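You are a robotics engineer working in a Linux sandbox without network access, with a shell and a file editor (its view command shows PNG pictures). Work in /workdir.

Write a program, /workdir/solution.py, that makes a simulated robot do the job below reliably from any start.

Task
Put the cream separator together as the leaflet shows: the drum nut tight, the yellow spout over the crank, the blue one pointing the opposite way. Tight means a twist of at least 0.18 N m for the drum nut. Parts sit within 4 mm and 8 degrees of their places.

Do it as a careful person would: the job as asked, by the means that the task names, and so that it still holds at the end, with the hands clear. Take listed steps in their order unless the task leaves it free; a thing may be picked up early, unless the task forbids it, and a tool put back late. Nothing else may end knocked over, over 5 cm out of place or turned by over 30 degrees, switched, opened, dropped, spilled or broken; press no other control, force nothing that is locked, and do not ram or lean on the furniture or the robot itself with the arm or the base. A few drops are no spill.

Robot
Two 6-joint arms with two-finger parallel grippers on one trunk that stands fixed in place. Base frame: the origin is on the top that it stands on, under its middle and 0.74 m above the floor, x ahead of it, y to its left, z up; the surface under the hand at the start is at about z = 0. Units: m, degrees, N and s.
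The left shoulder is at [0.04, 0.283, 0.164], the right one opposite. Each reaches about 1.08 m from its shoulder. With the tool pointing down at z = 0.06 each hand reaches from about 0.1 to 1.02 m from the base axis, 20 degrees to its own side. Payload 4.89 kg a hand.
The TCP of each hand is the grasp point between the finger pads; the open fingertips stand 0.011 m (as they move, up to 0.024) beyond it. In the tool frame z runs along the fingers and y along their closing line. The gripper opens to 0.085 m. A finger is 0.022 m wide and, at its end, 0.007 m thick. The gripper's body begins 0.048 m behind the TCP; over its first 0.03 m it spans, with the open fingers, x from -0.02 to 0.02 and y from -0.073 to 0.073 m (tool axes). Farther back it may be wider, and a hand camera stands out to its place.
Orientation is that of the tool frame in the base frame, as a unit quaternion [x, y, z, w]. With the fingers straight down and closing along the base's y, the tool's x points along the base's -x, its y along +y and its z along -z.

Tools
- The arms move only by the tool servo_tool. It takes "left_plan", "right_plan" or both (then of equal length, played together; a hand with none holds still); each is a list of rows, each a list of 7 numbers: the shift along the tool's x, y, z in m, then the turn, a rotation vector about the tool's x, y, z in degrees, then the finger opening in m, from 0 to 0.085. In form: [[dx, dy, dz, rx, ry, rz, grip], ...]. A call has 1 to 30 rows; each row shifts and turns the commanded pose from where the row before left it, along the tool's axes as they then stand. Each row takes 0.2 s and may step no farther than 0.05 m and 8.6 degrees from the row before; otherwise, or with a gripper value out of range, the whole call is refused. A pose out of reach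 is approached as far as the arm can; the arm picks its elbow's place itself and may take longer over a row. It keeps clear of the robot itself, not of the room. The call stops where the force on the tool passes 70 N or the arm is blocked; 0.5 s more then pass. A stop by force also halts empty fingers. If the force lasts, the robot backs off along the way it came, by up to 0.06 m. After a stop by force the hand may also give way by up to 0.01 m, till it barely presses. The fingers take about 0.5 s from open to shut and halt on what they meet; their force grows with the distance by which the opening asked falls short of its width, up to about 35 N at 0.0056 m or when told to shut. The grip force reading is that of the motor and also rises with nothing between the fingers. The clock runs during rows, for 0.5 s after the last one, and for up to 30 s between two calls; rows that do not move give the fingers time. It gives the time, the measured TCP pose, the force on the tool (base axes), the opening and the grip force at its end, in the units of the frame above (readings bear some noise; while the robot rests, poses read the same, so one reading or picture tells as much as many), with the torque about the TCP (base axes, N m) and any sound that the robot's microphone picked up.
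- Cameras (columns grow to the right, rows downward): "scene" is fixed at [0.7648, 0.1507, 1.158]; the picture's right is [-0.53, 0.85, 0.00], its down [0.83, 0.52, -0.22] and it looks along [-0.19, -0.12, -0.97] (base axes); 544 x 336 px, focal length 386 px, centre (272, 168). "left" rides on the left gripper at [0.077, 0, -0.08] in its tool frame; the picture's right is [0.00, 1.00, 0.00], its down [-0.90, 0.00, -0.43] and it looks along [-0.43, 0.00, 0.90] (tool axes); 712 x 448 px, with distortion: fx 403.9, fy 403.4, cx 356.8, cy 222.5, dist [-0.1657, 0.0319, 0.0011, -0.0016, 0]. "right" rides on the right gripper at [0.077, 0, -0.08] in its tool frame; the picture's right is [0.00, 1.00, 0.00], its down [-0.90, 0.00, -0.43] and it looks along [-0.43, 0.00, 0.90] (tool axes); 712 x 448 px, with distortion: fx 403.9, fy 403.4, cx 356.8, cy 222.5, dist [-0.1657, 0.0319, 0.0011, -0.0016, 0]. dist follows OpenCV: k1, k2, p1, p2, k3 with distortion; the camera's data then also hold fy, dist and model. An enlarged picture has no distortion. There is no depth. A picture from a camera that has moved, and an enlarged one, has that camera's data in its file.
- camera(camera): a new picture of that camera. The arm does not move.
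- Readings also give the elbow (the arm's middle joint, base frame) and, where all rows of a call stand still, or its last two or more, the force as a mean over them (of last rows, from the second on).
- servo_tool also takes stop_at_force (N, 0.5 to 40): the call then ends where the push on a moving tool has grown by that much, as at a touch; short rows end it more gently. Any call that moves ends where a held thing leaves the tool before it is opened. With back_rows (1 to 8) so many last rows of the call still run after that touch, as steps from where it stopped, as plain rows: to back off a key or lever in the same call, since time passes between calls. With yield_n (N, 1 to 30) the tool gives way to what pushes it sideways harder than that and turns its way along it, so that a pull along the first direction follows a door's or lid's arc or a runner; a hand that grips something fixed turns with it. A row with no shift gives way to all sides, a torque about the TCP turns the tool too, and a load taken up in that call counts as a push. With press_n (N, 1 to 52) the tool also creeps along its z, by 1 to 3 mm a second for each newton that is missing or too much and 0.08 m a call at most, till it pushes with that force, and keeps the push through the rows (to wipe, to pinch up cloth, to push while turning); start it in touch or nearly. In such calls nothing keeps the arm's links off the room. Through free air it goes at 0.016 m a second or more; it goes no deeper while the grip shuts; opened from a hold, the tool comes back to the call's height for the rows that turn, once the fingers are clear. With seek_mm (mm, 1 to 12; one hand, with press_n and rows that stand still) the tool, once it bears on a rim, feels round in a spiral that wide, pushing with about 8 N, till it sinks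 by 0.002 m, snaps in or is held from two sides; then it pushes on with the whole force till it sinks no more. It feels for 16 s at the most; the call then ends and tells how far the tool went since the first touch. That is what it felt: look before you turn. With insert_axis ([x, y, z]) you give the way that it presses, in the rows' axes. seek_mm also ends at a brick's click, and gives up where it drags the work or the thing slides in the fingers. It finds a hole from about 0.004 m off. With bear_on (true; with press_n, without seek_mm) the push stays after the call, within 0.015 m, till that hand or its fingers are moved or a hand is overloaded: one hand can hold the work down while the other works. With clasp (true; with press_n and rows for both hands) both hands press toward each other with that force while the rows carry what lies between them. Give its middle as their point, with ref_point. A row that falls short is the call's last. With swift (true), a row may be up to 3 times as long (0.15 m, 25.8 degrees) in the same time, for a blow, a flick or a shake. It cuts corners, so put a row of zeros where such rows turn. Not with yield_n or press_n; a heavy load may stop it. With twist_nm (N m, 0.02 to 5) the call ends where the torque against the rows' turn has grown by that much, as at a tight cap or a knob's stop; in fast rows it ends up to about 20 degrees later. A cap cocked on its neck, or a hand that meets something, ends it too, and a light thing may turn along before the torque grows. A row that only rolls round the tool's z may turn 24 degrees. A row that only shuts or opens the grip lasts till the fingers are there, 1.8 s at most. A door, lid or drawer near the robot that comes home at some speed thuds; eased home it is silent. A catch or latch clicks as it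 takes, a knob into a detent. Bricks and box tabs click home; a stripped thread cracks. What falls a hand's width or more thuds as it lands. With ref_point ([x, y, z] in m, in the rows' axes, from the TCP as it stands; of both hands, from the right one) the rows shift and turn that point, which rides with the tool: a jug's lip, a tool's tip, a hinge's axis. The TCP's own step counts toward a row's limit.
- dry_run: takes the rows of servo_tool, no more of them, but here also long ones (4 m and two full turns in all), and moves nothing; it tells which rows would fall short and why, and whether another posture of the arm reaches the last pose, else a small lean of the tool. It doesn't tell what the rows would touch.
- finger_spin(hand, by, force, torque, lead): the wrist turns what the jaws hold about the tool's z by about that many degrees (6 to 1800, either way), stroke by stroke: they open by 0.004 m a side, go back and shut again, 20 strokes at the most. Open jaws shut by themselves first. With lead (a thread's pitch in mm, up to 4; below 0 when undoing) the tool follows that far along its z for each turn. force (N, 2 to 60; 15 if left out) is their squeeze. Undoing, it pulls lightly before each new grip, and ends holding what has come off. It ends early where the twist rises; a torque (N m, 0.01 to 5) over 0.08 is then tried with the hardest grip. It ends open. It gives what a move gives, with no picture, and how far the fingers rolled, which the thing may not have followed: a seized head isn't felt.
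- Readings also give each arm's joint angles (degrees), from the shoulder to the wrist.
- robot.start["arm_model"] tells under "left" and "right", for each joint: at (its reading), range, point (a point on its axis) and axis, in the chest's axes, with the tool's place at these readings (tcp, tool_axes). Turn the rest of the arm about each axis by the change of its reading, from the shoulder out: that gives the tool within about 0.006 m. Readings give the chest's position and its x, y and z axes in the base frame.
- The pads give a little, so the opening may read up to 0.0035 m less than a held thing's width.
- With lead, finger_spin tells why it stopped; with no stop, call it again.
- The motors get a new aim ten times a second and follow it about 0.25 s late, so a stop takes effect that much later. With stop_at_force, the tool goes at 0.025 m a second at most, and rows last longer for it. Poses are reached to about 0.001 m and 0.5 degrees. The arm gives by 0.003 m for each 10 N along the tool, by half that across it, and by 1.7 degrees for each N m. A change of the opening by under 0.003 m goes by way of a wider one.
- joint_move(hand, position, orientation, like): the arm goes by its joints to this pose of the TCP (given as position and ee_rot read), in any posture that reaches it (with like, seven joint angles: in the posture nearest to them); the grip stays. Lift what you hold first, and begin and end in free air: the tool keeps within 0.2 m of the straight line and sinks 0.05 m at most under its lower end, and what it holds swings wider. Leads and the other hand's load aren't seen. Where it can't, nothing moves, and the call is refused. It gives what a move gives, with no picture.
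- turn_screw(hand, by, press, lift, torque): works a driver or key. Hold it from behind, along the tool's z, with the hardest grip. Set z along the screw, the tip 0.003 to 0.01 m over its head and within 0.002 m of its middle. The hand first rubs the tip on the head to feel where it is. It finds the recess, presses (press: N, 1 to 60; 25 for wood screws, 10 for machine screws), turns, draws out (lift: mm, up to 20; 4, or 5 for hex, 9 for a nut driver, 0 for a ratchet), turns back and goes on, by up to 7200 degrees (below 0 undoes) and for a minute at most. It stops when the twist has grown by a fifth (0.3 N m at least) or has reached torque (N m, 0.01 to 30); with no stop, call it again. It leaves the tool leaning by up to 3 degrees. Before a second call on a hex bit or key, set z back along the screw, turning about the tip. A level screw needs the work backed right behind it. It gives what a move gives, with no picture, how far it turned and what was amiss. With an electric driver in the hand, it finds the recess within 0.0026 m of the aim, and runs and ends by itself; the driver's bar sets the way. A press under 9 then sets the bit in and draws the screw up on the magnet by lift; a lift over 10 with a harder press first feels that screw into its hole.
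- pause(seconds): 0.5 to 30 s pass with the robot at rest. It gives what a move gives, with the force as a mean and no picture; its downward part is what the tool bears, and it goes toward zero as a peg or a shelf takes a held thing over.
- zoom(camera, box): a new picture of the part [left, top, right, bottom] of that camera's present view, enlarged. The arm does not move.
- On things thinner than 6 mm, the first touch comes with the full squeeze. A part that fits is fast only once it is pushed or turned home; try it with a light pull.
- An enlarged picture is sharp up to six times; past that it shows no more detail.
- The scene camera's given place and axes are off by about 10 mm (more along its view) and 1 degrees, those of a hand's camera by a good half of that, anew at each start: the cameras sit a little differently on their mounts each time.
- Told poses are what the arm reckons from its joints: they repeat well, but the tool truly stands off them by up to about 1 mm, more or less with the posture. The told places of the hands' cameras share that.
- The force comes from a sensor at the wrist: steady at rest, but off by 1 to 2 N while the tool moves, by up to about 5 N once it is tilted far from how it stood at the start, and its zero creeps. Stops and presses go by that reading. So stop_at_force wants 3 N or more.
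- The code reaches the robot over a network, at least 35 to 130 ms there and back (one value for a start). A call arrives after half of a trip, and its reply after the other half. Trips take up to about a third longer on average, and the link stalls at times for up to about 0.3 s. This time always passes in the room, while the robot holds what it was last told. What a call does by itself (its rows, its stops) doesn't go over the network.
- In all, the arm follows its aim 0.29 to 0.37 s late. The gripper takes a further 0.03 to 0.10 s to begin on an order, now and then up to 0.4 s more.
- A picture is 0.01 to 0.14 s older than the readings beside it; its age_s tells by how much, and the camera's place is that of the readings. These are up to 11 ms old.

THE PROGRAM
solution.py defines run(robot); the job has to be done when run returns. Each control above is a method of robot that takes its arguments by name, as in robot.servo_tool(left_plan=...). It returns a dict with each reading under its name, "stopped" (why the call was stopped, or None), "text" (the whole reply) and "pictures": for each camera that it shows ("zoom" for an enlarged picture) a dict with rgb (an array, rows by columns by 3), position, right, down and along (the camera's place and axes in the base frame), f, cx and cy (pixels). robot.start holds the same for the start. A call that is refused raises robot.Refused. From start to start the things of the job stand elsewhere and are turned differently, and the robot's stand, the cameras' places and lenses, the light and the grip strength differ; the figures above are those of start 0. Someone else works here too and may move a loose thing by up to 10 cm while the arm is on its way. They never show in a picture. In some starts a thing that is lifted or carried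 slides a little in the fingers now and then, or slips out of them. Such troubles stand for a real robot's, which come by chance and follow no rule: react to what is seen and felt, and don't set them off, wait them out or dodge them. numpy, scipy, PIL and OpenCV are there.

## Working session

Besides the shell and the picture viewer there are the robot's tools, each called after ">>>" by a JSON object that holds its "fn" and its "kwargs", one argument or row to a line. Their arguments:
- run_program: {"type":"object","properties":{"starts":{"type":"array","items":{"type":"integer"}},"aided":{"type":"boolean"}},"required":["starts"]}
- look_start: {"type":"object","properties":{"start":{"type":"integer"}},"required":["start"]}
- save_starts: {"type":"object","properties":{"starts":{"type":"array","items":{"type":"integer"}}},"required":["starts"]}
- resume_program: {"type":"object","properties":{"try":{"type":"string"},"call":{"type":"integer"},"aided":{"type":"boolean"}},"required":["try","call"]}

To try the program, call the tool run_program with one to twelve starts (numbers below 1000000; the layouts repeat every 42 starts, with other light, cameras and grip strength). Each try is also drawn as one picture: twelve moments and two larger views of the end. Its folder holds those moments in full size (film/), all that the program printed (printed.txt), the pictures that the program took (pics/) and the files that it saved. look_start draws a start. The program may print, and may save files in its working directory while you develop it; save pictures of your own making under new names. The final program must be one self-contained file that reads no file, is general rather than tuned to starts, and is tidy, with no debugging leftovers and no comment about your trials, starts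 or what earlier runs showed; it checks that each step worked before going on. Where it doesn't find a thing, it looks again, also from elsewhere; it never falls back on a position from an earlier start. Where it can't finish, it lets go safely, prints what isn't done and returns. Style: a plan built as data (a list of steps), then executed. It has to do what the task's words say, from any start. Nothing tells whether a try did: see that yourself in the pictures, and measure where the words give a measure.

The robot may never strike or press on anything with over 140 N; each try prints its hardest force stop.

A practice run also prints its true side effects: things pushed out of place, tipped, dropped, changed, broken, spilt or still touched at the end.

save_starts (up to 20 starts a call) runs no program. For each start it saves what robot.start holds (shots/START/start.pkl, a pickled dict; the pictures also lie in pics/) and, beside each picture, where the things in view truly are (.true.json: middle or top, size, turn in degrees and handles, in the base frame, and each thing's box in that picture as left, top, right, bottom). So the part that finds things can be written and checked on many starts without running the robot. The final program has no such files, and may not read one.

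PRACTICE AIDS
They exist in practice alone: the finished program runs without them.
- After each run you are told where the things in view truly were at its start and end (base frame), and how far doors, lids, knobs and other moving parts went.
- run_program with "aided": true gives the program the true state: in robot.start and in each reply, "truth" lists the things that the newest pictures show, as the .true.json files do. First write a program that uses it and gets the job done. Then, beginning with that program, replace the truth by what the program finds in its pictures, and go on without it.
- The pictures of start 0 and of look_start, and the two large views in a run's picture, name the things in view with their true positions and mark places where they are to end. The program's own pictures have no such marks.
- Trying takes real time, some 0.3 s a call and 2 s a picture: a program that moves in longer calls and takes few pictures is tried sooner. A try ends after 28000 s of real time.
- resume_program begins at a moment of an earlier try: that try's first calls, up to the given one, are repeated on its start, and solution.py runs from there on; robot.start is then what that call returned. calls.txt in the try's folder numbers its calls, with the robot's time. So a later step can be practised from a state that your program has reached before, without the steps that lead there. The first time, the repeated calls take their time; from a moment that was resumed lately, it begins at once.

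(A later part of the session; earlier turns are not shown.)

```bash
cd /workdir; cat dev/src/0_head.py dev/src/1_parts.py
```

```text
"""Puts the cream separator together in the order of its leaflet.

Parts are found by fitting their outlines to pictures from the hand cameras, whose mounts are
first calibrated on the stand. Moves are checked against a model of the room before they run.
Part drawings are in millimetres; everything else is in metres, degrees and newtons.
"""
from contextlib import contextmanager, suppress
from dataclasses import dataclass, field
from functools import lru_cache
from itertools import product

import cv2
import numpy as np
from scipy.spatial.transform import Rotation

MM = 0.001
X, Y, Z = np.eye(3)
HANDS = ("left", "right")


class Setback(Exception):
    """An attempt did not work; the message says what was seen or felt."""


# ---------------------------------------------------------------- frames

def unit(v):
    return v / np.maximum(np.linalg.norm(v, axis=-1, keepdims=True), 1e-12)


def frame(rotation=np.eye(3), position=(0, 0, 0)):
    pose = np.eye(4)
    pose[:3, :3], pose[:3, 3] = rotation, position
    return pose


def shift(vector):
    return frame(position=vector)


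def turn(axis, degrees):
    return frame(cv2.Rodrigues(np.asarray(axis, float) * np.radians(degrees))[0])


def turn_about(point, axis, degrees):
    return shift(point) @ turn(axis, degrees) @ shift(-np.asarray(point))


def inverse(pose):
    return frame(pose[:3, :3].T, -pose[:3, :3].T @ pose[:3, 3])


def carry(pose, points):
    return np.asarray(points) @ pose[:3, :3].T + pose[:3, 3]


def rotation_vector(rotation):
    return Rotation.from_matrix(rotation[:3, :3]).as_rotvec(degrees=True)


def angle_between(a, b):
    return float(np.degrees(np.arccos(np.clip(unit(a) @ unit(b), -1, 1))))


def tilt_of(pose):
    return angle_between(pose[:3, 2], Z)


def heading(azimuth, elevation=0.0):
    a, e = np.radians([azimuth, elevation])
    return np.array([np.cos(a) * np.cos(e), np.sin(a) * np.cos(e), np.sin(e)])


def upright_turn(axis):
    """The smallest turn that brings an axis to the vertical."""
    return turn(unit(np.cross(axis, Z)), angle_between(axis, Z))


def between(a, b, share):
    pose = a @ turn(rotation_vector(inverse(a) @ b), share)
    pose[:3, 3] = a[:3, 3] + share * (b[:3, 3] - a[:3, 3])
    return pose


DOWN = turn(Y, 180)


# ---------------------------------------------------------------- shapes

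def box(xs, ys, zs, pose=np.eye(4)):
    """A box from its extents in mm, as (pose of its middle, half sizes)."""
    extents = np.array([xs, ys, zs], float) * MM
    return pose @ shift(extents.mean(1)), np.abs(extents[:, 1] - extents[:, 0]) / 2


def box_skin(block, spacing):
    pose, half = block
    axes = [np.linspace(-h, h, int(2 * h / spacing) + 2) for h in half]
    points = np.stack(np.meshgrid(*axes), -1).reshape(-1, 3)
    return carry(pose, points[np.isclose(np.abs(points), half).any(1)])


def loop(corners, weight=1.0):
    return [(a, b, weight) for a, b in zip(corners, corners[1:] + corners[:1])]


def square(half, z, weight=1.0):
    return loop([(half, half, z), (-half, half, z), (-half, -half, z), (half, -half, z)], weight)


class Shape:
    """A turned profile plus boxes, with the rims and straight edges that show in pictures."""
    CELL = 0.25 * MM

    def __init__(self, profile=(), rims=(), boxes=(), lines=(), axis=(0, 0), spacing=2.5 * MM):
        self.profile = np.array(profile, float).reshape(-1, 2) * MM
        self.axis = np.array([*axis, 0.0]) * MM
        self.boxes = list(boxes)
        edges = [self._rim(r * MM, z * MM, w, spacing) for r, z, w in rims]
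        edges += [self._line(np.array(a) * MM, np.array(b) * MM, w, spacing) for a, b, w in lines]
        self.edges = np.vstack(edges) if edges else np.zeros((0, 7))
        skin = [box_skin(b, max(4 * MM, b[1].max() / 8)) for b in self.boxes]
        for a, b in zip(self.profile, self.profile[1:]):
            for r, z in np.linspace(a, b, int(np.linalg.norm(b - a) / (12 * MM)) + 2)[1:]:
                skin.append(self._rim(r, z, 1, 9 * MM)[:, :3])
        self.skin = np.vstack(skin)
        self.middle = (self.skin.min(0) + self.skin.max(0)) / 2
        self.radius = np.linalg.norm(self.skin - self.middle, axis=1).max()
        if len(self.profile):
            self._tabulate_profile()

    def _rim(self, r, z, weight, spacing):
        a = np.linspace(0, 2 * np.pi, int(np.clip(2 * np.pi * r / spacing, 24, 100)), endpoint=False)
        c, s, one = np.cos(a), np.sin(a), np.ones_like(a)
        points = np.stack([r * c, r * s, z * one], 1) + self.axis
        return np.column_stack([points, -s, c, 0 * one, weight * one])

    @staticmethod
    def _line(a, b, weight, spacing):
        count = int(np.clip(np.linalg.norm(b - a) / spacing, 4, 40))
        points = a + np.outer((np.arange(count) + 1) / (count + 1), b - a)
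        return np.column_stack([points, np.tile([*unit(b - a), weight], (count, 1))])

    def _tabulate_profile(self):
        self.corner = np.array([0.0, self.profile[:, 1].min() - 30 * MM])
        columns, rows = ((self.profile.max(0) + 30 * MM - self.corner) / self.CELL).astype(int)
        inside = np.zeros((rows, columns), np.uint8)
        cv2.fillPoly(inside, [np.round((self.profile - self.corner) / self.CELL).astype(np.int32)], 1)
        self.table = self.CELL * (cv2.distanceTransform(1 - inside, cv2.DIST_L2, 0)
                                  - np.maximum(cv2.distanceTransform(inside, cv2.DIST_L2, 0) - 1, 0))

    def distance(self, points):
        """Signed distance of points, given in the shape's own frame."""
        least = np.full(len(points), np.inf)
        if len(self.profile):
            local = points - self.axis
            cell = (np.stack([np.hypot(local[:, 0], local[:, 1]), local[:, 2]], 1) - self.corner) / self.CELL
            held = np.clip(cell, 0, np.array(self.table.shape[::-1]) - 1)
            column, row = np.round(held).astype(int).T
            least = self.table[row, column] + np.hypot(*(cell - held).T) * self.CELL
        for pose, half in self.boxes:
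            over = np.abs(carry(inverse(pose), points)) - half
            least = np.minimum(least, np.linalg.norm(np.maximum(over, 0), axis=1) + np.minimum(over.max(1), 0))
        return least

    def hides(self, points, eye):
        """Which points have some of this shape between them and the eye."""
        length = np.linalg.norm(eye - points, axis=1)
        rays = (eye - points) / length[:, None]
        hidden = np.zeros(len(points), bool)
        nearest = ((self.middle - points) * rays).sum(1)
        chord = self.radius ** 2 - ((self.middle - points) ** 2).sum(1) + nearest ** 2
        near = np.flatnonzero(chord > 0)
        if not len(near):
            return hidden
        points, rays, length = points[near], rays[near], length[near]
        for pose, half in self.boxes:
            start, way = carry(inverse(pose), points), rays @ pose[:3, :3] + 1e-12
            ends = np.stack([(side * (half - 0.25 * MM) - start) / way for side in (-1, 1)])
            hidden[near] |= np.maximum(ends.min(0).max(1), 0.8 * MM) < np.minimum(ends.max(0).min(1), length)
        if len(self.profile):
            first = np.maximum(nearest[near] - np.sqrt(chord[near]), 1.0 * MM)
            steps = first[:, None] + np.arange(0, 2 * self.radius, 2 * MM)
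            local = (points - self.axis)[:, None] + steps[..., None] * rays[:, None]
            cells = [(np.hypot(local[..., 0], local[..., 1]) / self.CELL).astype(np.float32),
                     ((local[..., 2] - self.corner[1]) / self.CELL).astype(np.float32)]
            depth = cv2.remap(self.table, *cells, cv2.INTER_NEAREST, borderValue=1.0)
            hidden[near] |= ((depth < -0.3 * MM) & (steps < length[:, None])).any(1)
        return hidden

    def outline(self, eye):
        """Edge samples (point, tangent, weight) that are not hidden by the shape itself."""
        edges = [self.edges]
        local = eye - self.axis
        away, bearing = max(np.hypot(*local[:2]), 1e-6), np.arctan2(local[1], local[0])
        for (r0, z0), (r1, z1) in zip(self.profile, self.profile[1:]):
            if z1 - z0 > 4 * MM and abs(cosine := (r0 + (r1 - r0) * (local[2] - z0) / (z1 - z0)) / away) < 1:
                for a in (bearing - np.arccos(cosine), bearing + np.arccos(cosine)):
                    ends = [self.axis + [r * np.cos(a), r * np.sin(a), z] for r, z in ((r0, z0), (r1, z1))]
                    seen = np.sin(np.radians(angle_between(ends[1] - ends[0], eye - ends[0])))
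                    edges.append(self._line(*ends, 0.6 * seen, 2.5 * MM))
        edges = np.vstack(edges)
        return edges[~self.hides(edges[:, :3], eye)]


def spout_shape():
    slope = turn_about([0.055, 0, 0.027], Y, 6)
    corner = lambda *point: carry(slope, np.array(point) * MM) / MM
    lines = [(corner(57, side * y, z), corner(125, side * y, z), weight)
             for side in (-1, 1) for y, z, weight in ((11, 33, 1.0), (8, 33, 0.5), (11, 20.6, 0.7))]
    return Shape([(34, 6), (45, 6), (45, 0), (49, 0), (51, 2), (51, 5), (56, 5), (56, 38), (52, 38), (52, 10.5),
                  (37.3, 10.5), (37.3, 18), (34, 18)],
                 [(56, 38, 1), (52, 38, 1), (37.3, 18, 0.7), (34, 18, 0.7), (56, 5, 0.5), (34, 6, 0.3)],
                 [box((54, 125), ys, (20.4, top), slope) for ys, top in (((-11, 11), 23), ((-11, -8), 33.3), ((8, 11), 33.3))],
                 lines)


def crank_shape():
    corners = [(9.5, 9.5), (-9.5, 9.5), (-9.5, -9.5), (9.5, -9.5)]
    lines = square(9.5, 0) + [((x, y, 0), (x, y, 18), 1) for x, y in corners]
    lines += loop([(46.6, 9, 23.6), (-9, 9, 23.6), (-9, -9, 23.6), (46.6, -9, 23.6)])
    lines += [((10, y, 18.3), (46, y, 18.3), 0.7) for y in (-9, 9)] + [((46.6, -9, 18.3), (46.6, 9, 18.3), 0.7)]
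    return Shape([(0, 24), (5.5, 24), (9, 35), (9, 54), (5.5, 62), (0, 62)], [(5.5, 62, 0.5)],
                 [box((-9.5, 9.5), (-9.5, 9.5), (0, 18)), box((-9.3, 47), (-9.3, 9.3), (18, 24))], lines, axis=(38, 0))


def shaft_shape():
    end = [(69.5, 5, 63.2), (69.5, -5, 63.2), (69.5, -5, 53.2), (69.5, 5, 53.2)]
    return Shape(boxes=[box((40, 53), (-12, 12), (46, 70)), box((53, 70), (-5, 5), (53.2, 63.2))],
                 lines=loop(end, 0.7) + [((54, y, z), (x, y, z), 1) for x, y, z in end], spacing=1.5 * MM)


def drum_base_shape():
    upright = [((x, y, 0), (x, y, 16), 1) for x, y in product((-13, 13), repeat=2)]
    return Shape([(0, 16), (29, 16), (29, 23.8), (28.3, 24.5), (7, 24.5), (7, 66), (6, 67), (6, 80), (5, 81), (0, 81)],
                 [(28.6, 24.3, 1), (29, 16.3, 0.5), (5, 81, 1), (7, 66, 0.4), (7, 24.5, 0.4)],
                 [box((-13, 13), (-13, 13), (0, 16))], square(13, 0) + square(7.5, 0, 0.7) + upright)


SHAPES = {
    "stand": Shape([(0, 0), (68, 0), (68, 8.5), (42, 16), (42, 84), (56, 94), (56, 106.2), (52, 106.2), (52, 101), (0, 101)],
                   [(55.9, 106.2, 1), (51.85, 106.2, 1), (56, 94, 0.4), (68, 8.5, 0.3)]),
    "spindle": Shape(boxes=[box((-6, 6), (-6, 6), (101, 112.3))], lines=square(4.65, 113.5) + square(6, 112, 0.5)),
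    "shaft": shaft_shape(),
    "drum base": drum_base_shape(),
    "disc": Shape([(22, 0), (24, 0), (24, 5), (7.75, 18), (7.75, 13)], [(24, 5, 1), (7.75, 18, 1), (24, 0, 0.5)]),
    "hood": Shape([(26, 0), (29, 0), (29, 22.5), (13, 38), (13, 44), (7.75, 44), (7.75, 37), (26, 21)],
                  [(29, 22.5, 0.8), (13, 44, 1), (7.75, 44, 1.5), (29, 0, 0.4), (13, 38, 0.4)]),
    "nut": Shape([(6.2, 0), (12.8, 0), (13.8, 1), (13.8, 13), (12.8, 14), (6.2, 14)],
                 [(6.2, 14, 1), (13.7, 13, 1), (13.7, 1, 1), (6.2, 0, 1)], spacing=1.5 * MM),
    "spout": spout_shape(),
    "chamber": Shape([(0, 21), (45, 21), (45, 0), (49, 0), (51, 2), (51, 5), (56, 5), (56, 56), (52, 56), (52, 25.5),
                      (23.4, 25.5), (23.4, 39.5), (21.6, 39.5), (20.2, 38.3), (20.2, 25.5), (0, 25.5)],
                     [(56, 56, 1), (52, 56, 1), (23.4, 39.5, 1), (20.2, 38.3, 0.6), (3.75, 25.5, 1), (56, 5, 0.4)]),
    "float": Shape([(0, 0), (17, 0), (19, 2), (19, 10), (17, 12), (7, 12), (7, 27), (6, 28), (0, 28)],
                   [(18.9, 10, 1), (18.9, 2, 1), (17, 12, 0.4), (7, 27, 0.6), (6, 28, 0.4)], spacing=2 * MM),
    "bowl": Shape([(0, 3), (45, 3), (45, 0), (49, 0), (51, 2), (51, 5), (56, 5), (69.5, 36), (69.5, 60), (70, 62),
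                   (68.3, 64), (66, 62), (66, 39), (53, 9), (0, 7)],
                  [(70.2, 62, 1), (66.3, 62, 1), (4.75, 7, 1), (69.5, 36, 0.3)]),
    "crank": crank_shape(),
}
PEG = Shape([(0, 0), (8, 0), (6, 24), (0, 24)])
PEG_LIFT = 5 * MM
LEAFLET_LEAN = turn(Y, -30)
LEAFLET = Shape(boxes=[box((-3, 0), (-210, 210), (0, 304), LEAFLET_LEAN), box((-193, -3), (-210, 210), (0, 3))],
                lines=loop([(-1, 210, 2), (-152, 210, 263.3), (-152, -210, 263.3), (-1, -210, 2)])
                + loop([(-4, 210, 3), (-193, 210, 3), (-193, -210, 3), (-4, -210, 3)], 0.5)[:3], spacing=10 * MM)
BOARD_HALF = np.array([165, 410]) * MM
BOARD_TOP = 14 * MM
BOARD = Shape(boxes=[box((-165, 165), (-410, 410), (0, 14))], spacing=15 * MM,
              lines=loop([(165, 410, 14), (-165, 410, 14), (-165, -410, 14), (165, -410, 14)]))
HOUSING = Shape(boxes=[box((66, 100), (-20, 20), (-115, -78)), box((-53, 66), (-25, 25), (-122, -80))])


def fingertip(gap):
    """How far the fingertips stand beyond the TCP; they swing forward on their links as they close."""
    return np.sqrt(0.0571 ** 2 - (gap / 2 - 0.0055) ** 2) - 0.0327


def gripper_boxes(gap):
    inner, tip = gap / 2 / MM, fingertip(gap) / MM
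    boxes = [box((-20, 20), (-73, 73), (-80, -48))]
    for side in (-1, 1):
        across = lambda near, far: (side * near, side * far)
        boxes += [box((-11, 11), across(inner, inner + 7.2), (tip - 38, tip)),
                  box((-7.5, 7.5), across(inner + 7, inner + 13.5), (tip - 40, tip - 6.5)),
                  box((-19, 19), across(inner, inner + 33), (tip - 54, tip - 39)),
                  box((-19.5, 19.5), across(max(inner - 12, 0), min(inner + 52, 75)), (-50, tip - 52))]
    return boxes


@lru_cache(maxsize=None)
def gripper_at(millimetres):
    return Shape(boxes=gripper_boxes(millimetres * MM))


def gripper_shape(gap):
    return gripper_at(round(gap / MM))
```

```bash
cd /workdir; cat dev/src/2_vision.py dev/src/3_bench.py
```

```text
# ---------------------------------------------------------------- seeing

CAMERA_MOUNT = shift([0.0769, 0, -0.0803]) @ turn(Y, -25.5) @ turn(Z, 90)


@dataclass(eq=False)
class Thing:
    """Something on the bench. While its pose is unknown, `hint` is a point near which to look for it."""
    name: str
    shape: Shape
    pose: np.ndarray = None
    hint: np.ndarray = None

    @property
    def kind(self):
        return next((kind for kind, shape in SHAPES.items() if shape is self.shape), None)

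    @property
    def middle(self):
        return carry(self.pose, self.shape.middle)

    @property
    def skin(self):
        return carry(self.pose, self.shape.skin)

    def at(self, pose):
        return Thing(self.name, self.shape, pose)

    def turned(self, axis, degrees, about=None):
        return self.at(turn_about(self.middle if about is None else about, axis, degrees) @ self.pose)

    def distance(self, points):
        return self.shape.distance(carry(inverse(self.pose), points))

    def overlaps(self, other):
        if np.linalg.norm(self.middle - other.middle) > self.shape.radius + other.shape.radius:
            return False
        return bool((self.distance(other.skin) < 0).mean() > 0.04 or np.linalg.norm(self.middle - other.middle) < 0.02)

    def hides(self, points, eye):
        back = inverse(self.pose)
        return self.shape.hides(carry(back, points), carry(back, eye))


@dataclass(eq=False)
class Camera:
    """Where a hand's camera sits in the tool's frame."""
    mount: np.ndarray = field(default_factory=CAMERA_MOUNT.copy)


def edge_field(image):
    """Per pixel the direction of the edge as (cos, sin) of twice its angle, fading where it is faint."""
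    across, down = (cv2.Sobel(image, -1, *order, scale=1 / 8) for order in ((1, 0), (0, 1)))
    cosine, sine = (across ** 2 - down ** 2).sum(2), (2 * across * down).sum(2)
    strength = np.hypot(cosine, sine)
    scale = strength + np.float32(np.clip(6 * np.median(strength), 0.009 ** 2, 0.03 ** 2))
    return cv2.GaussianBlur(np.dstack([cosine / scale, sine / scale, np.ones_like(scale)]), (0, 0), 0.8)


class View:
    """One undistorted picture of a hand camera."""

    def __init__(self, picture, camera, tcp, gap):
        left, _, right = np.linalg.svd(np.stack([picture[axis] for axis in ("right", "down", "along")], 1))
        self.tool = frame(left @ right @ CAMERA_MOUNT[:3, :3].T, tcp)
        self.camera, self.rgb = camera, picture["rgb"]
        self.fingers = Thing("fingers", gripper_shape(gap), self.tool)
        self.focal, self.centre = picture["f"], np.array([picture["cx"], picture["cy"]]) - 0.5
        self.image = cv2.GaussianBlur(np.sqrt(self.rgb / np.float32(255) + 0.01), (0, 0), 0.9)
        self.fields, level = [], self.image
        for _ in range(4):
            self.fields.append(edge_field(level))
            level = cv2.pyrDown(level)

    @property
    def pose(self):
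        return self.tool @ self.camera.mount

    def project(self, points):
        local = carry(inverse(self.pose), points)
        return local[..., :2] / np.maximum(local[..., 2:], 0.01) * self.focal + self.centre

    def shows(self, points, margin=0.0):
        """Which points lie in the picture, or within a margin (m) of it."""
        pixels = self.project(points)
        slack = (margin * self.scale(points) - 3)[..., None]
        return ((pixels > -slack) & (pixels < np.array(self.rgb.shape[1::-1]) + slack)).all(-1)

    def scale(self, points):
        return self.focal / np.maximum((points - self.pose[:3, 3]) @ self.pose[:3, 2], 0.01)

    def sight(self, thing, others=(), margin=0.0):
        """A thing's edges as this picture would show them: points, pixels, normals and weights that sum to
        the share of the outline that is in view."""
        eye = self.pose[:3, 3]
        edges = thing.shape.outline(carry(inverse(thing.pose), eye))
        points, weights = carry(thing.pose, edges[:, :3]), edges[:, 6] / edges[:, 6].sum()
        keep = self.shows(points, margin)
        for other in (self.fingers, *others):
            if other is not thing and keep.any():
                keep[keep] = ~other.hides(points[keep], eye)
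        points, tangents = points[keep], edges[keep, 3:6] @ thing.pose[:3, :3].T
        pixels = self.project(points)
        along = unit(self.project(points + 0.1 * MM * tangents) - pixels)
        return points, pixels, along[:, ::-1] * [-1, 1], weights[keep]

    def nearest_edges(self, pixels, normals, reach):
        """How far along each normal (px) the picture's edge lies, and how clear it is (0 to 1)."""
        steps = np.arange(-reach - 1.5, reach + 1.6, 0.5)
        profile = 0
        for aside in (-1.5, 0, 1.5):
            spots = (pixels + aside * normals[:, ::-1] * [1, -1])[:, None] + steps[:, None] * normals[:, None]
            profile += cv2.remap(self.image, spots.astype(np.float32), None, cv2.INTER_CUBIC,
                                 borderMode=cv2.BORDER_REPLICATE) / 3
        slope = np.linalg.norm(profile[:, 2:] - profile[:, :-2], axis=2)
        before, here, after = slope[:, :-2], slope[:, 1:-1], slope[:, 2:]
        merit = np.minimum(here, 0.05) * np.exp(-(steps[2:-2] / reach) ** 2 * 1.4) * (here > before) * (here >= after)
        best = np.arange(len(pixels)), merit.argmax(1)
        between_steps = (before - after)[best] / (2 * (before - 2 * here + after)[best] - 1e-9)
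        clarity = np.clip((here[best] - 0.005) / 0.02, 0, 1) * (merit[best] > 0)
        return steps[2:-2][best[1]] + 0.5 * np.clip(between_steps, -1, 1), clarity

    def agreement(self, points, normals, weights, offsets, step):
        """For each offset of an outline: how well the picture's edges run along it, and how much of it shows."""
        level = int(np.clip(np.round(np.log2(step * self.scale(points.mean(0)) / 1.8)), 0, len(self.fields) - 1))
        local = carry(inverse(self.pose), points).astype(np.float32)
        moved = (offsets @ self.pose[:3, :3]).astype(np.float32)
        zoom = np.float32(self.focal / 2 ** level) / np.maximum(local[:, 2, None] + moved[:, 2], 0.01)
        maps = [(local[:, i, None] + moved[:, i]) * zoom + np.float32(self.centre[i] / 2 ** level) for i in (0, 1)]
        found = cv2.remap(self.fields[level], *maps, cv2.INTER_LINEAR)
        wanted = np.array([normals[:, 0] ** 2 - normals[:, 1] ** 2, 2 * normals[:, 0] * normals[:, 1]])
        wanted = weights * (wanted - 0.8 * (wanted @ weights)[:, None])
        return wanted[0] @ found[..., 0] + wanted[1] @ found[..., 1], weights @ found[..., 2]

    def colour(self, points):
        """The typical red, green and blue at these points, relative to the bright parts of the picture."""
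        column, row = self.project(points[self.shows(points)]).astype(int).T
        bright = np.percentile(self.rgb[::8, ::8, 0], 80)
        return np.median(self.rgb[row, column] + 3.0, axis=0) / bright if len(row) else np.zeros(3)


def lattice(reach, step, axes=(X, Y)):
    ticks = np.arange(-round(reach / step), round(reach / step) + 1) * step
    return np.stack(np.meshgrid(*[ticks] * len(axes)), -1).reshape(-1, len(axes)) @ np.array(axes)


def scan(thing, views, reach, step, others=(), axes=(X, Y)):
    """Slides a thing's outline over the pictures; gives the best score and the thing at that place."""
    offsets = lattice(reach, step, axes)
    total, shown = np.zeros(len(offsets)), 0.2
    for view in views:
        if view.shows(thing.middle, thing.shape.radius / 2 + reach):
            points, _, normals, weights = view.sight(thing, others, margin=reach)
            if len(points) > 5:
                few = slice(None, None, len(points) // 70 + 1)
                agree, share = view.agreement(points[few], normals[few], weights[few] * few.step, offsets, step)
                total, shown = total + agree, shown + share
    score = total / shown
    return score.max(), thing.at(shift(offsets[score.argmax()]) @ thing.pose)


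def best_of(guesses, views, reach, step, others=(), axes=(X, Y)):
    return max((scan(guess, views, reach, step, others, axes) for guess in guesses), key=lambda pair: pair[0])[1]


def twist(change):
    return frame(cv2.Rodrigues(change[:3])[0], change[3:])


def fit(things, views, pivot, turns, shifts, others=(), calibrate=None, roam=0.0, reaches=(2, 1.2, 0.7, 0.4)):
    """Moves things as one body until their edges lie on those in the pictures.

    The body turns and shifts about the pivot frame; turns (degrees) and shifts (mm) tell how unsure each of its
    axes is. A camera given as `calibrate` has its mount adjusted too. With `roam`, each picture is first
    searched that far around by itself. Edges are matched within each of the reaches (mm) in turn."""
    spread = np.concatenate([np.radians(turns), np.array(shifts) * MM, np.radians([0.8] * 3), [8 * MM] * 3])
    change, starts = np.zeros(12), [inverse(pivot) @ thing.pose for thing in things]
    mount = calibrate and calibrate.mount
    for reach in reaches:
        matches = []
        for view, (thing, start) in product(views, zip(things, starts)):
            guess = scan(thing, [view], roam, roam / 24, others)[1] if roam else thing
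            points, pixels, normals, weights = view.sight(guess, [t for t in (*things, *others) if t is not thing])
            if len(points):
                span = np.clip(round(reach * MM * view.scale(points).mean()), 2, 14)
                offsets, clarity = view.nearest_edges(pixels, normals, span)
                matches.append((view, carry(start @ inverse(guess.pose), points), normals,
                                (pixels * normals).sum(1) + offsets, clarity * weights * 40, span))
        for leniency in np.array([2000, 500, 150, 50, 0]) * roam:
            matrix, vector = np.diag(spread ** -2), -change / spread ** 2
            for view, local, normals, targets, weights, span in matches:
                points = carry(pivot @ twist(change[:6]), local)
                seen = carry(inverse(view.pose), points)
                error = (view.project(points) * normals).sum(1) - targets
                pull = np.column_stack([normals, -(normals * seen[:, :2]).sum(1) / seen[:, 2]]) * view.focal / seen[:, 2:]
                on_body = pull @ view.pose[:3, :3].T @ pivot[:3, :3]
                on_camera = -pull * (view.camera is calibrate)
                slopes = np.hstack([np.cross(local, on_body), on_body, np.cross(seen, on_camera), on_camera])
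                noise = 0.5 + 0.06 * MM * view.scale(points)
                weights = weights / noise ** 2 / (1 + (error / (leniency + 0.4 * span)) ** 2)
                matrix += slopes.T * weights @ slopes
                vector -= slopes.T @ (weights * error)
            change += np.linalg.solve(matrix, vector)
            if calibrate:
                calibrate.mount = mount @ twist(change[6:])
        for thing, start in zip(things, starts):
            thing.pose = pivot @ twist(change[:6]) @ start
        roam = 0.0


def likeness(thing, views, others=()):
    """From 0 to 1, how much of a thing's outline the pictures bear out; and how much of it they show."""
    total = shown = 0.0
    for view in views:
        points, pixels, normals, weights = view.sight(thing, others)
        if len(points) > 5:
            tolerance = 0.8 + 0.2 * MM * view.scale(points)
            offsets, clarity = view.nearest_edges(pixels, normals, round(2 * tolerance.max()))
            close = weights * np.sqrt(clarity) * np.exp(-(offsets / tolerance) ** 4)
            agree, _ = view.agreement(points, normals, close, np.zeros((1, 3)), 0.25 * MM)
            total, shown = total + agree[0], shown + weights.sum()
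    return total / (shown + 0.05), shown


def calibrate(camera, stand, views):
    """Finds the camera's mount from its pictures of the stand; gives how well they then agree."""
    trials = []
    for depth in range(-24, 25, 8):
        camera.mount, guess = CAMERA_MOUNT @ shift(depth * MM * Z), stand.at(stand.pose)
        fit([guess], views, shift(guess.pose[:3, 3]), (0.05, 0.05, 0.05), (20, 20, 0.3), calibrate=camera,
            roam=24 * MM, reaches=(1, 1.2, 0.7, 0.4, 0.4))
        trials.append((likeness(guess, views)[0], camera.mount, guess.pose))
    score, camera.mount, stand.pose = max(trials, key=lambda trial: trial[0])
    return score


# ---------------------------------------------------------------- the bench and what lies on it

SURE, FAINT = 0.3, 0.15
TILE = 0.08


def tipped(*angles):
    return [turn(X, angle) for angle in angles]


# How a part may lie: the usual ways, and those after a fall. The crank can also stand on its hub and the end of its arm.
UPRIGHT, PROPPED = tipped(0), [turn(Y, 25.6)]
USUAL = {"crank": tipped(90)}
FALLEN = {"drum base": tipped(50, 90, 112), "disc": tipped(141, 180), "hood": tipped(90, 127, 180), "nut": tipped(90),
          "float": tipped(90, 124, 180), "chamber": tipped(90, 180), "bowl": tipped(66, 90, 180), "spout": tipped(180),
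          "crank": tipped(-90) + PROPPED}


def is_round(thing):
    return thing.kind not in ("spout", "crank")


def tint_fits(thing, views):
    """Whether the pictures show the part's colour, for those parts that have one."""
    body = thing.shape.skin[np.hypot(*thing.shape.skin[:, :2].T) < 57 * MM]
    red, green, blue = np.mean([view.colour(carry(thing.pose, body)) for view in views], axis=0)
    return {"blue spout": blue > 0.9 * red, "yellow spout": blue < 0.65 * red,
            "float": green < 0.66 * red, "crank": red < 0.55}.get(thing.name, True)


class Bench:
    """What is known to be where: the board, the growing separator and the loose parts."""

    def __init__(self):
        self.board = Thing("board", BOARD, shift([0.55, 0, 0]))
        self.leaflet = Thing("leaflet", LEAFLET)
        self.fixtures, self.tower, self.loose = [self.leaflet], [], []

    def things(self, but=None):
        return [t for t in (*self.fixtures, *self.tower, *self.loose) if t is not but and t.pose is not None]

    def named(self, name):
        return next(thing for thing in self.tower if thing.name == name)

    def inset(self, points):
        """How far points lie within the board's edge."""
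        return (BOARD_HALF - np.abs(carry(inverse(self.board.pose), points)[..., :2])).min(-1)

    def clearance(self, points, radii=0.0, but=None):
        least = np.minimum(points[:, 2], self.board.distance(points)) - radii
        for thing in self.things(but):
            near = np.linalg.norm(points - thing.middle, axis=1) - radii < thing.shape.radius + 0.04
            if near.any():
                least[near] = np.minimum(least[near], thing.distance(points[near]) - (radii + 0 * least)[near])
        return least.min()

    def lying(self, part, rotation, spot, level):
        """The part turned like this, with its middle over a spot and its lowest point on a level."""
        turned = part.at(rotation)
        return part.at(shift([*(spot - turned.middle)[:2], level - turned.skin[:, 2].min()]) @ rotation)

    def rests(self, part, spot, attitudes):
        """The ways the part could lie near a spot: flat on the board or the table, or leaning on the board's edge."""
        inset = self.inset(spot)
        levels = [BOARD_TOP] * int(inset > -TILE / 2) + [0.0] * int(inset < TILE / 2)
        if part.kind == "disc" and attitudes is UPRIGHT:
            levels.append(BOARD_TOP + PEG_LIFT)
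        for attitude, level in product(attitudes, levels):
            for yaw in [0] if abs(attitude[2, 2]) > 0.99 else range(0, 360, 20):
                yield self.lying(part, turn(Z, yaw) @ attitude, spot, level)
        if attitudes is not UPRIGHT or part.kind in ("drum base", "disc"):
            return
        local = carry(inverse(self.board.pose), spot) * [1, 1, 0]
        foot = 2 * part.shape.profile[part.shape.profile[:, 1] < 2.5 * MM, 0].max()
        for axis, share in product((0, 1), (0.58, 0.7, 0.85)):
            out = np.sign(local[axis] + 1e-9) * np.eye(3)[axis]
            beyond = local @ out - BOARD_HALF[axis]
            if abs(beyond) < 0.7 * TILE and inset > -0.7 * TILE:
                lean = turn(np.cross(Z, out), np.degrees(np.arcsin(BOARD_TOP / (share * foot))))
                yield part.at(self.board.pose @ shift(local - beyond * out + BOARD_TOP * Z) @ lean
                              @ shift((share - 0.5) * foot * out))

    def free_places(self, part, attitudes):
        """(penalty, pose) pairs in which a part could be put down on empty stretches of the board."""
        places, spots = [], carry(self.board.pose, lattice(0.4, 0.03))
        spots = spots[self.inset(spots) > min(part.shape.radius, 0.06) + 0.01]
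        around = lattice(part.shape.radius, 0.015)
        around = around[np.linalg.norm(around, axis=1) < part.shape.radius + 0.005] + (BOARD_TOP + 0.022) * Z
        for handy in product([0.53], (0.22, -0.22, 0.34, -0.34), [0]):
            for spot in sorted(spots, key=lambda spot: np.linalg.norm(spot - handy)):
                if self.clearance(spot + around, but=part) > 0.021:
                    places += [(0.0, self.lying(part, turn(Z, yaw) @ attitude, spot, BOARD_TOP).pose)
                               for yaw, attitude in product(range(0, 360, 30), attitudes)]
                    break
        return places

    def could_rest(self, part):
        """Whether a part in this pose would neither hang in the air nor stick in the board."""
        gap = min(self.board.distance(part.skin).min(), part.skin[:, 2].min())
        overhangs = part.skin[:, 2].min() > BOARD_TOP / 2 and self.inset(part.middle) < -5 * MM
        return -3.5 * MM < gap < 3.5 * MM + PEG_LIFT * (part.kind == "disc") and not overhangs

    def refine(self, part, views):
        """Fits a resting part to the pictures from a rough guess; gives its likeness."""
        others, flat = self.things(but=part), tilt_of(part.pose) < 3
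        guess = part
        if part.kind == "spout":
            guess = best_of([part.turned(Z, yaw, part.pose[:3, 3]) for yaw in range(0, 360, 5)], views, 0, 2 * MM, others)
        elif not flat:
            guess = best_of([part.turned(Z, yaw) for yaw in range(-12, 13, 4)], views, 4 * MM, 1 * MM, others)
        part.pose = scan(guess, views, 3 * MM, 0.75 * MM, others, axes=(X, Y) if flat else (X, Y, Z))[1].pose
        return self.polish(part, views, others)

    @staticmethod
    def polish(part, views, others):
        flat = tilt_of(part.pose) < 3
        tilt, rise = (1, 2 if part.kind == "disc" else 1) if flat else (6, 3)
        fit([part], views, part.pose @ shift(part.shape.middle), (tilt, tilt, 0.05 if is_round(part) else 6),
            (3, 3, rise), others, reaches=(2.5, 2, 1.2, 0.7, 0.4))
        return likeness(part, views, others)[0]

    def spots(self, near=None, reach=0.0):
        """Middles of the squares that cover the table, or the part of it near a place."""
        for local in lattice(0.56, TILE) + [TILE / 2, 0, 0.022]:
            spot = carry(self.board.pose, local)
            if -0.25 < local[0] < 0.21 and (near is None or np.abs(spot - near)[:2].max() < reach + TILE / 2):
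                yield spot

    def search(self, part, views, near=None, reach=0.0, fallen=False):
        """Looks for a part among what is not yet accounted for; notes where it is and tells whether it was found."""
        others, attitudes = self.things(), FALLEN[part.kind] if fallen else USUAL.get(part.kind, UPRIGHT)
        guesses = [scan(guess, views, TILE / 2, 2 * MM, others) for spot in self.spots(near, reach)
                   for guess in self.rests(part, spot, attitudes)]
        found, lead = [], FAINT
        for promise, guess in sorted(guesses, key=lambda pair: -pair[0]):
            if promise < max(FAINT, 0.65 * lead) or len(found) == 8:
                break
            seen = [view for view in views if view.shows(guess.middle, guess.shape.radius / 2)]
            if seen and tint_fits(guess, seen) and not any(other.overlaps(guess) for other in others):
                score = self.refine(guess, seen) * self.could_rest(guess)
                found.append((score, guess))
                lead = max(lead, promise * (score > SURE))
        score, best = max(found, key=lambda pair: pair[0], default=(0.0, None))
        note("search", part.name, fallen, round(score, 2), best)  #DEV
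        if score > SURE:
            part.pose = best.pose
        elif score > FAINT and part.hint is None:
            part.hint = best.middle
        return score > SURE

    def search_tower(self, part, seat, views):
        """Looks for a part in its seat or caught anywhere near it; notes where it is and tells whether it was found."""
        seated, others = part.at(seat), self.things()
        guesses = [(1.0, scan(seated, views, 3 * MM, 1 * MM, others, axes=(X, Y, Z))[1])]
        leans = [(0, 0), *product((12, 25, 42, 65, 90, 135), range(0, 360, 45)), (180, 0)]
        for (lean, toward), yaw in product(leans, [0] if is_round(part) else range(-24, 25, 12)):
            if lean < 30 or part.shape.radius < 0.06:
                guess = part.at(shift(0.035 * seat[:3, 2]) @ seat @ turn(Z, yaw)).turned(heading(toward), lean)
                guesses.append(scan(guess, views, 0.045, 3 * MM, others, axes=(X, Y, Z)))
        found = []
        for _, guess in sorted(guesses, key=lambda pair: -pair[0])[:8]:
            fit([guess], views, guess.pose @ shift(guess.shape.middle), (6, 6, 0.05 if is_round(part) else 6), (3, 3, 3),
                others, reaches=(3, 2.5, 2, 1.2, 0.7, 0.4))
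            taken = any(other.shape is part.shape and np.linalg.norm(other.middle - guess.middle) < 3 * MM for other in others)
            if not taken and -4 * MM < min(other.distance(guess.skin).min() for other in self.tower) < 4 * MM:
                found.append((likeness(guess, views, others)[0], guess))
        score, best = max(found, key=lambda pair: pair[0], default=(0.0, None))
        note("search tower", part.name, round(score, 2), best)  #DEV
        if score > SURE:
            part.pose = best.pose
        return score > SURE

    def find_board(self, views):
        guesses = [self.board.at(shift([0.55, 0, 0]) @ turn(Z, yaw)) for yaw in range(-6, 7)]
        self.board = best_of(guesses, views, 0.16, 4 * MM, self.tower)
        fit([self.board], views, self.board.pose, (0.02, 0.02, 1), (4, 4, 0.2), self.tower, reaches=(5, 3.5, 2, 1))

    def find_leaflet(self, views, near, reach):
        """Looks for the leaflet around a pose; notes where it is and tells whether it was found."""
        guesses = [self.leaflet.at(near).turned(Z, yaw) for yaw in range(-24, 25, 2)]
        guess = best_of(guesses, views, reach, 4 * MM)
        fit([guess], views, guess.pose, (0.02, 0.02, 2), (4, 4, 0.2), reaches=(5, 3.5, 2, 1))
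        note("leaflet", guess, np.round(likeness(guess, views), 2))  #DEV
        found = likeness(guess, views)[0] > SURE
        if found:
            self.leaflet.pose = guess.pose
        return found

    def place_for_leaflet(self, aside):
        """Square to the robot, this far aside of its middle and as far ahead as there is room to slide it."""
        others = np.vstack([thing.skin for thing in (self.board, *self.things(but=self.leaflet))])
        room = lambda pose: self.leaflet.at(pose).distance(others).min()
        for ahead in np.arange(0.40, 0.26, -0.01):
            place = shift([ahead, aside, 0])
            way = [between(self.leaflet.pose, place, share) for share in np.linspace(0, 1, 8)]
            if room(place) > 0.035 and all(room(pose) > min(0.015, room(way[0]) - 2 * MM) for pose in way):
                return place
        return shift([self.leaflet.pose[0, 3], aside, 0])
```

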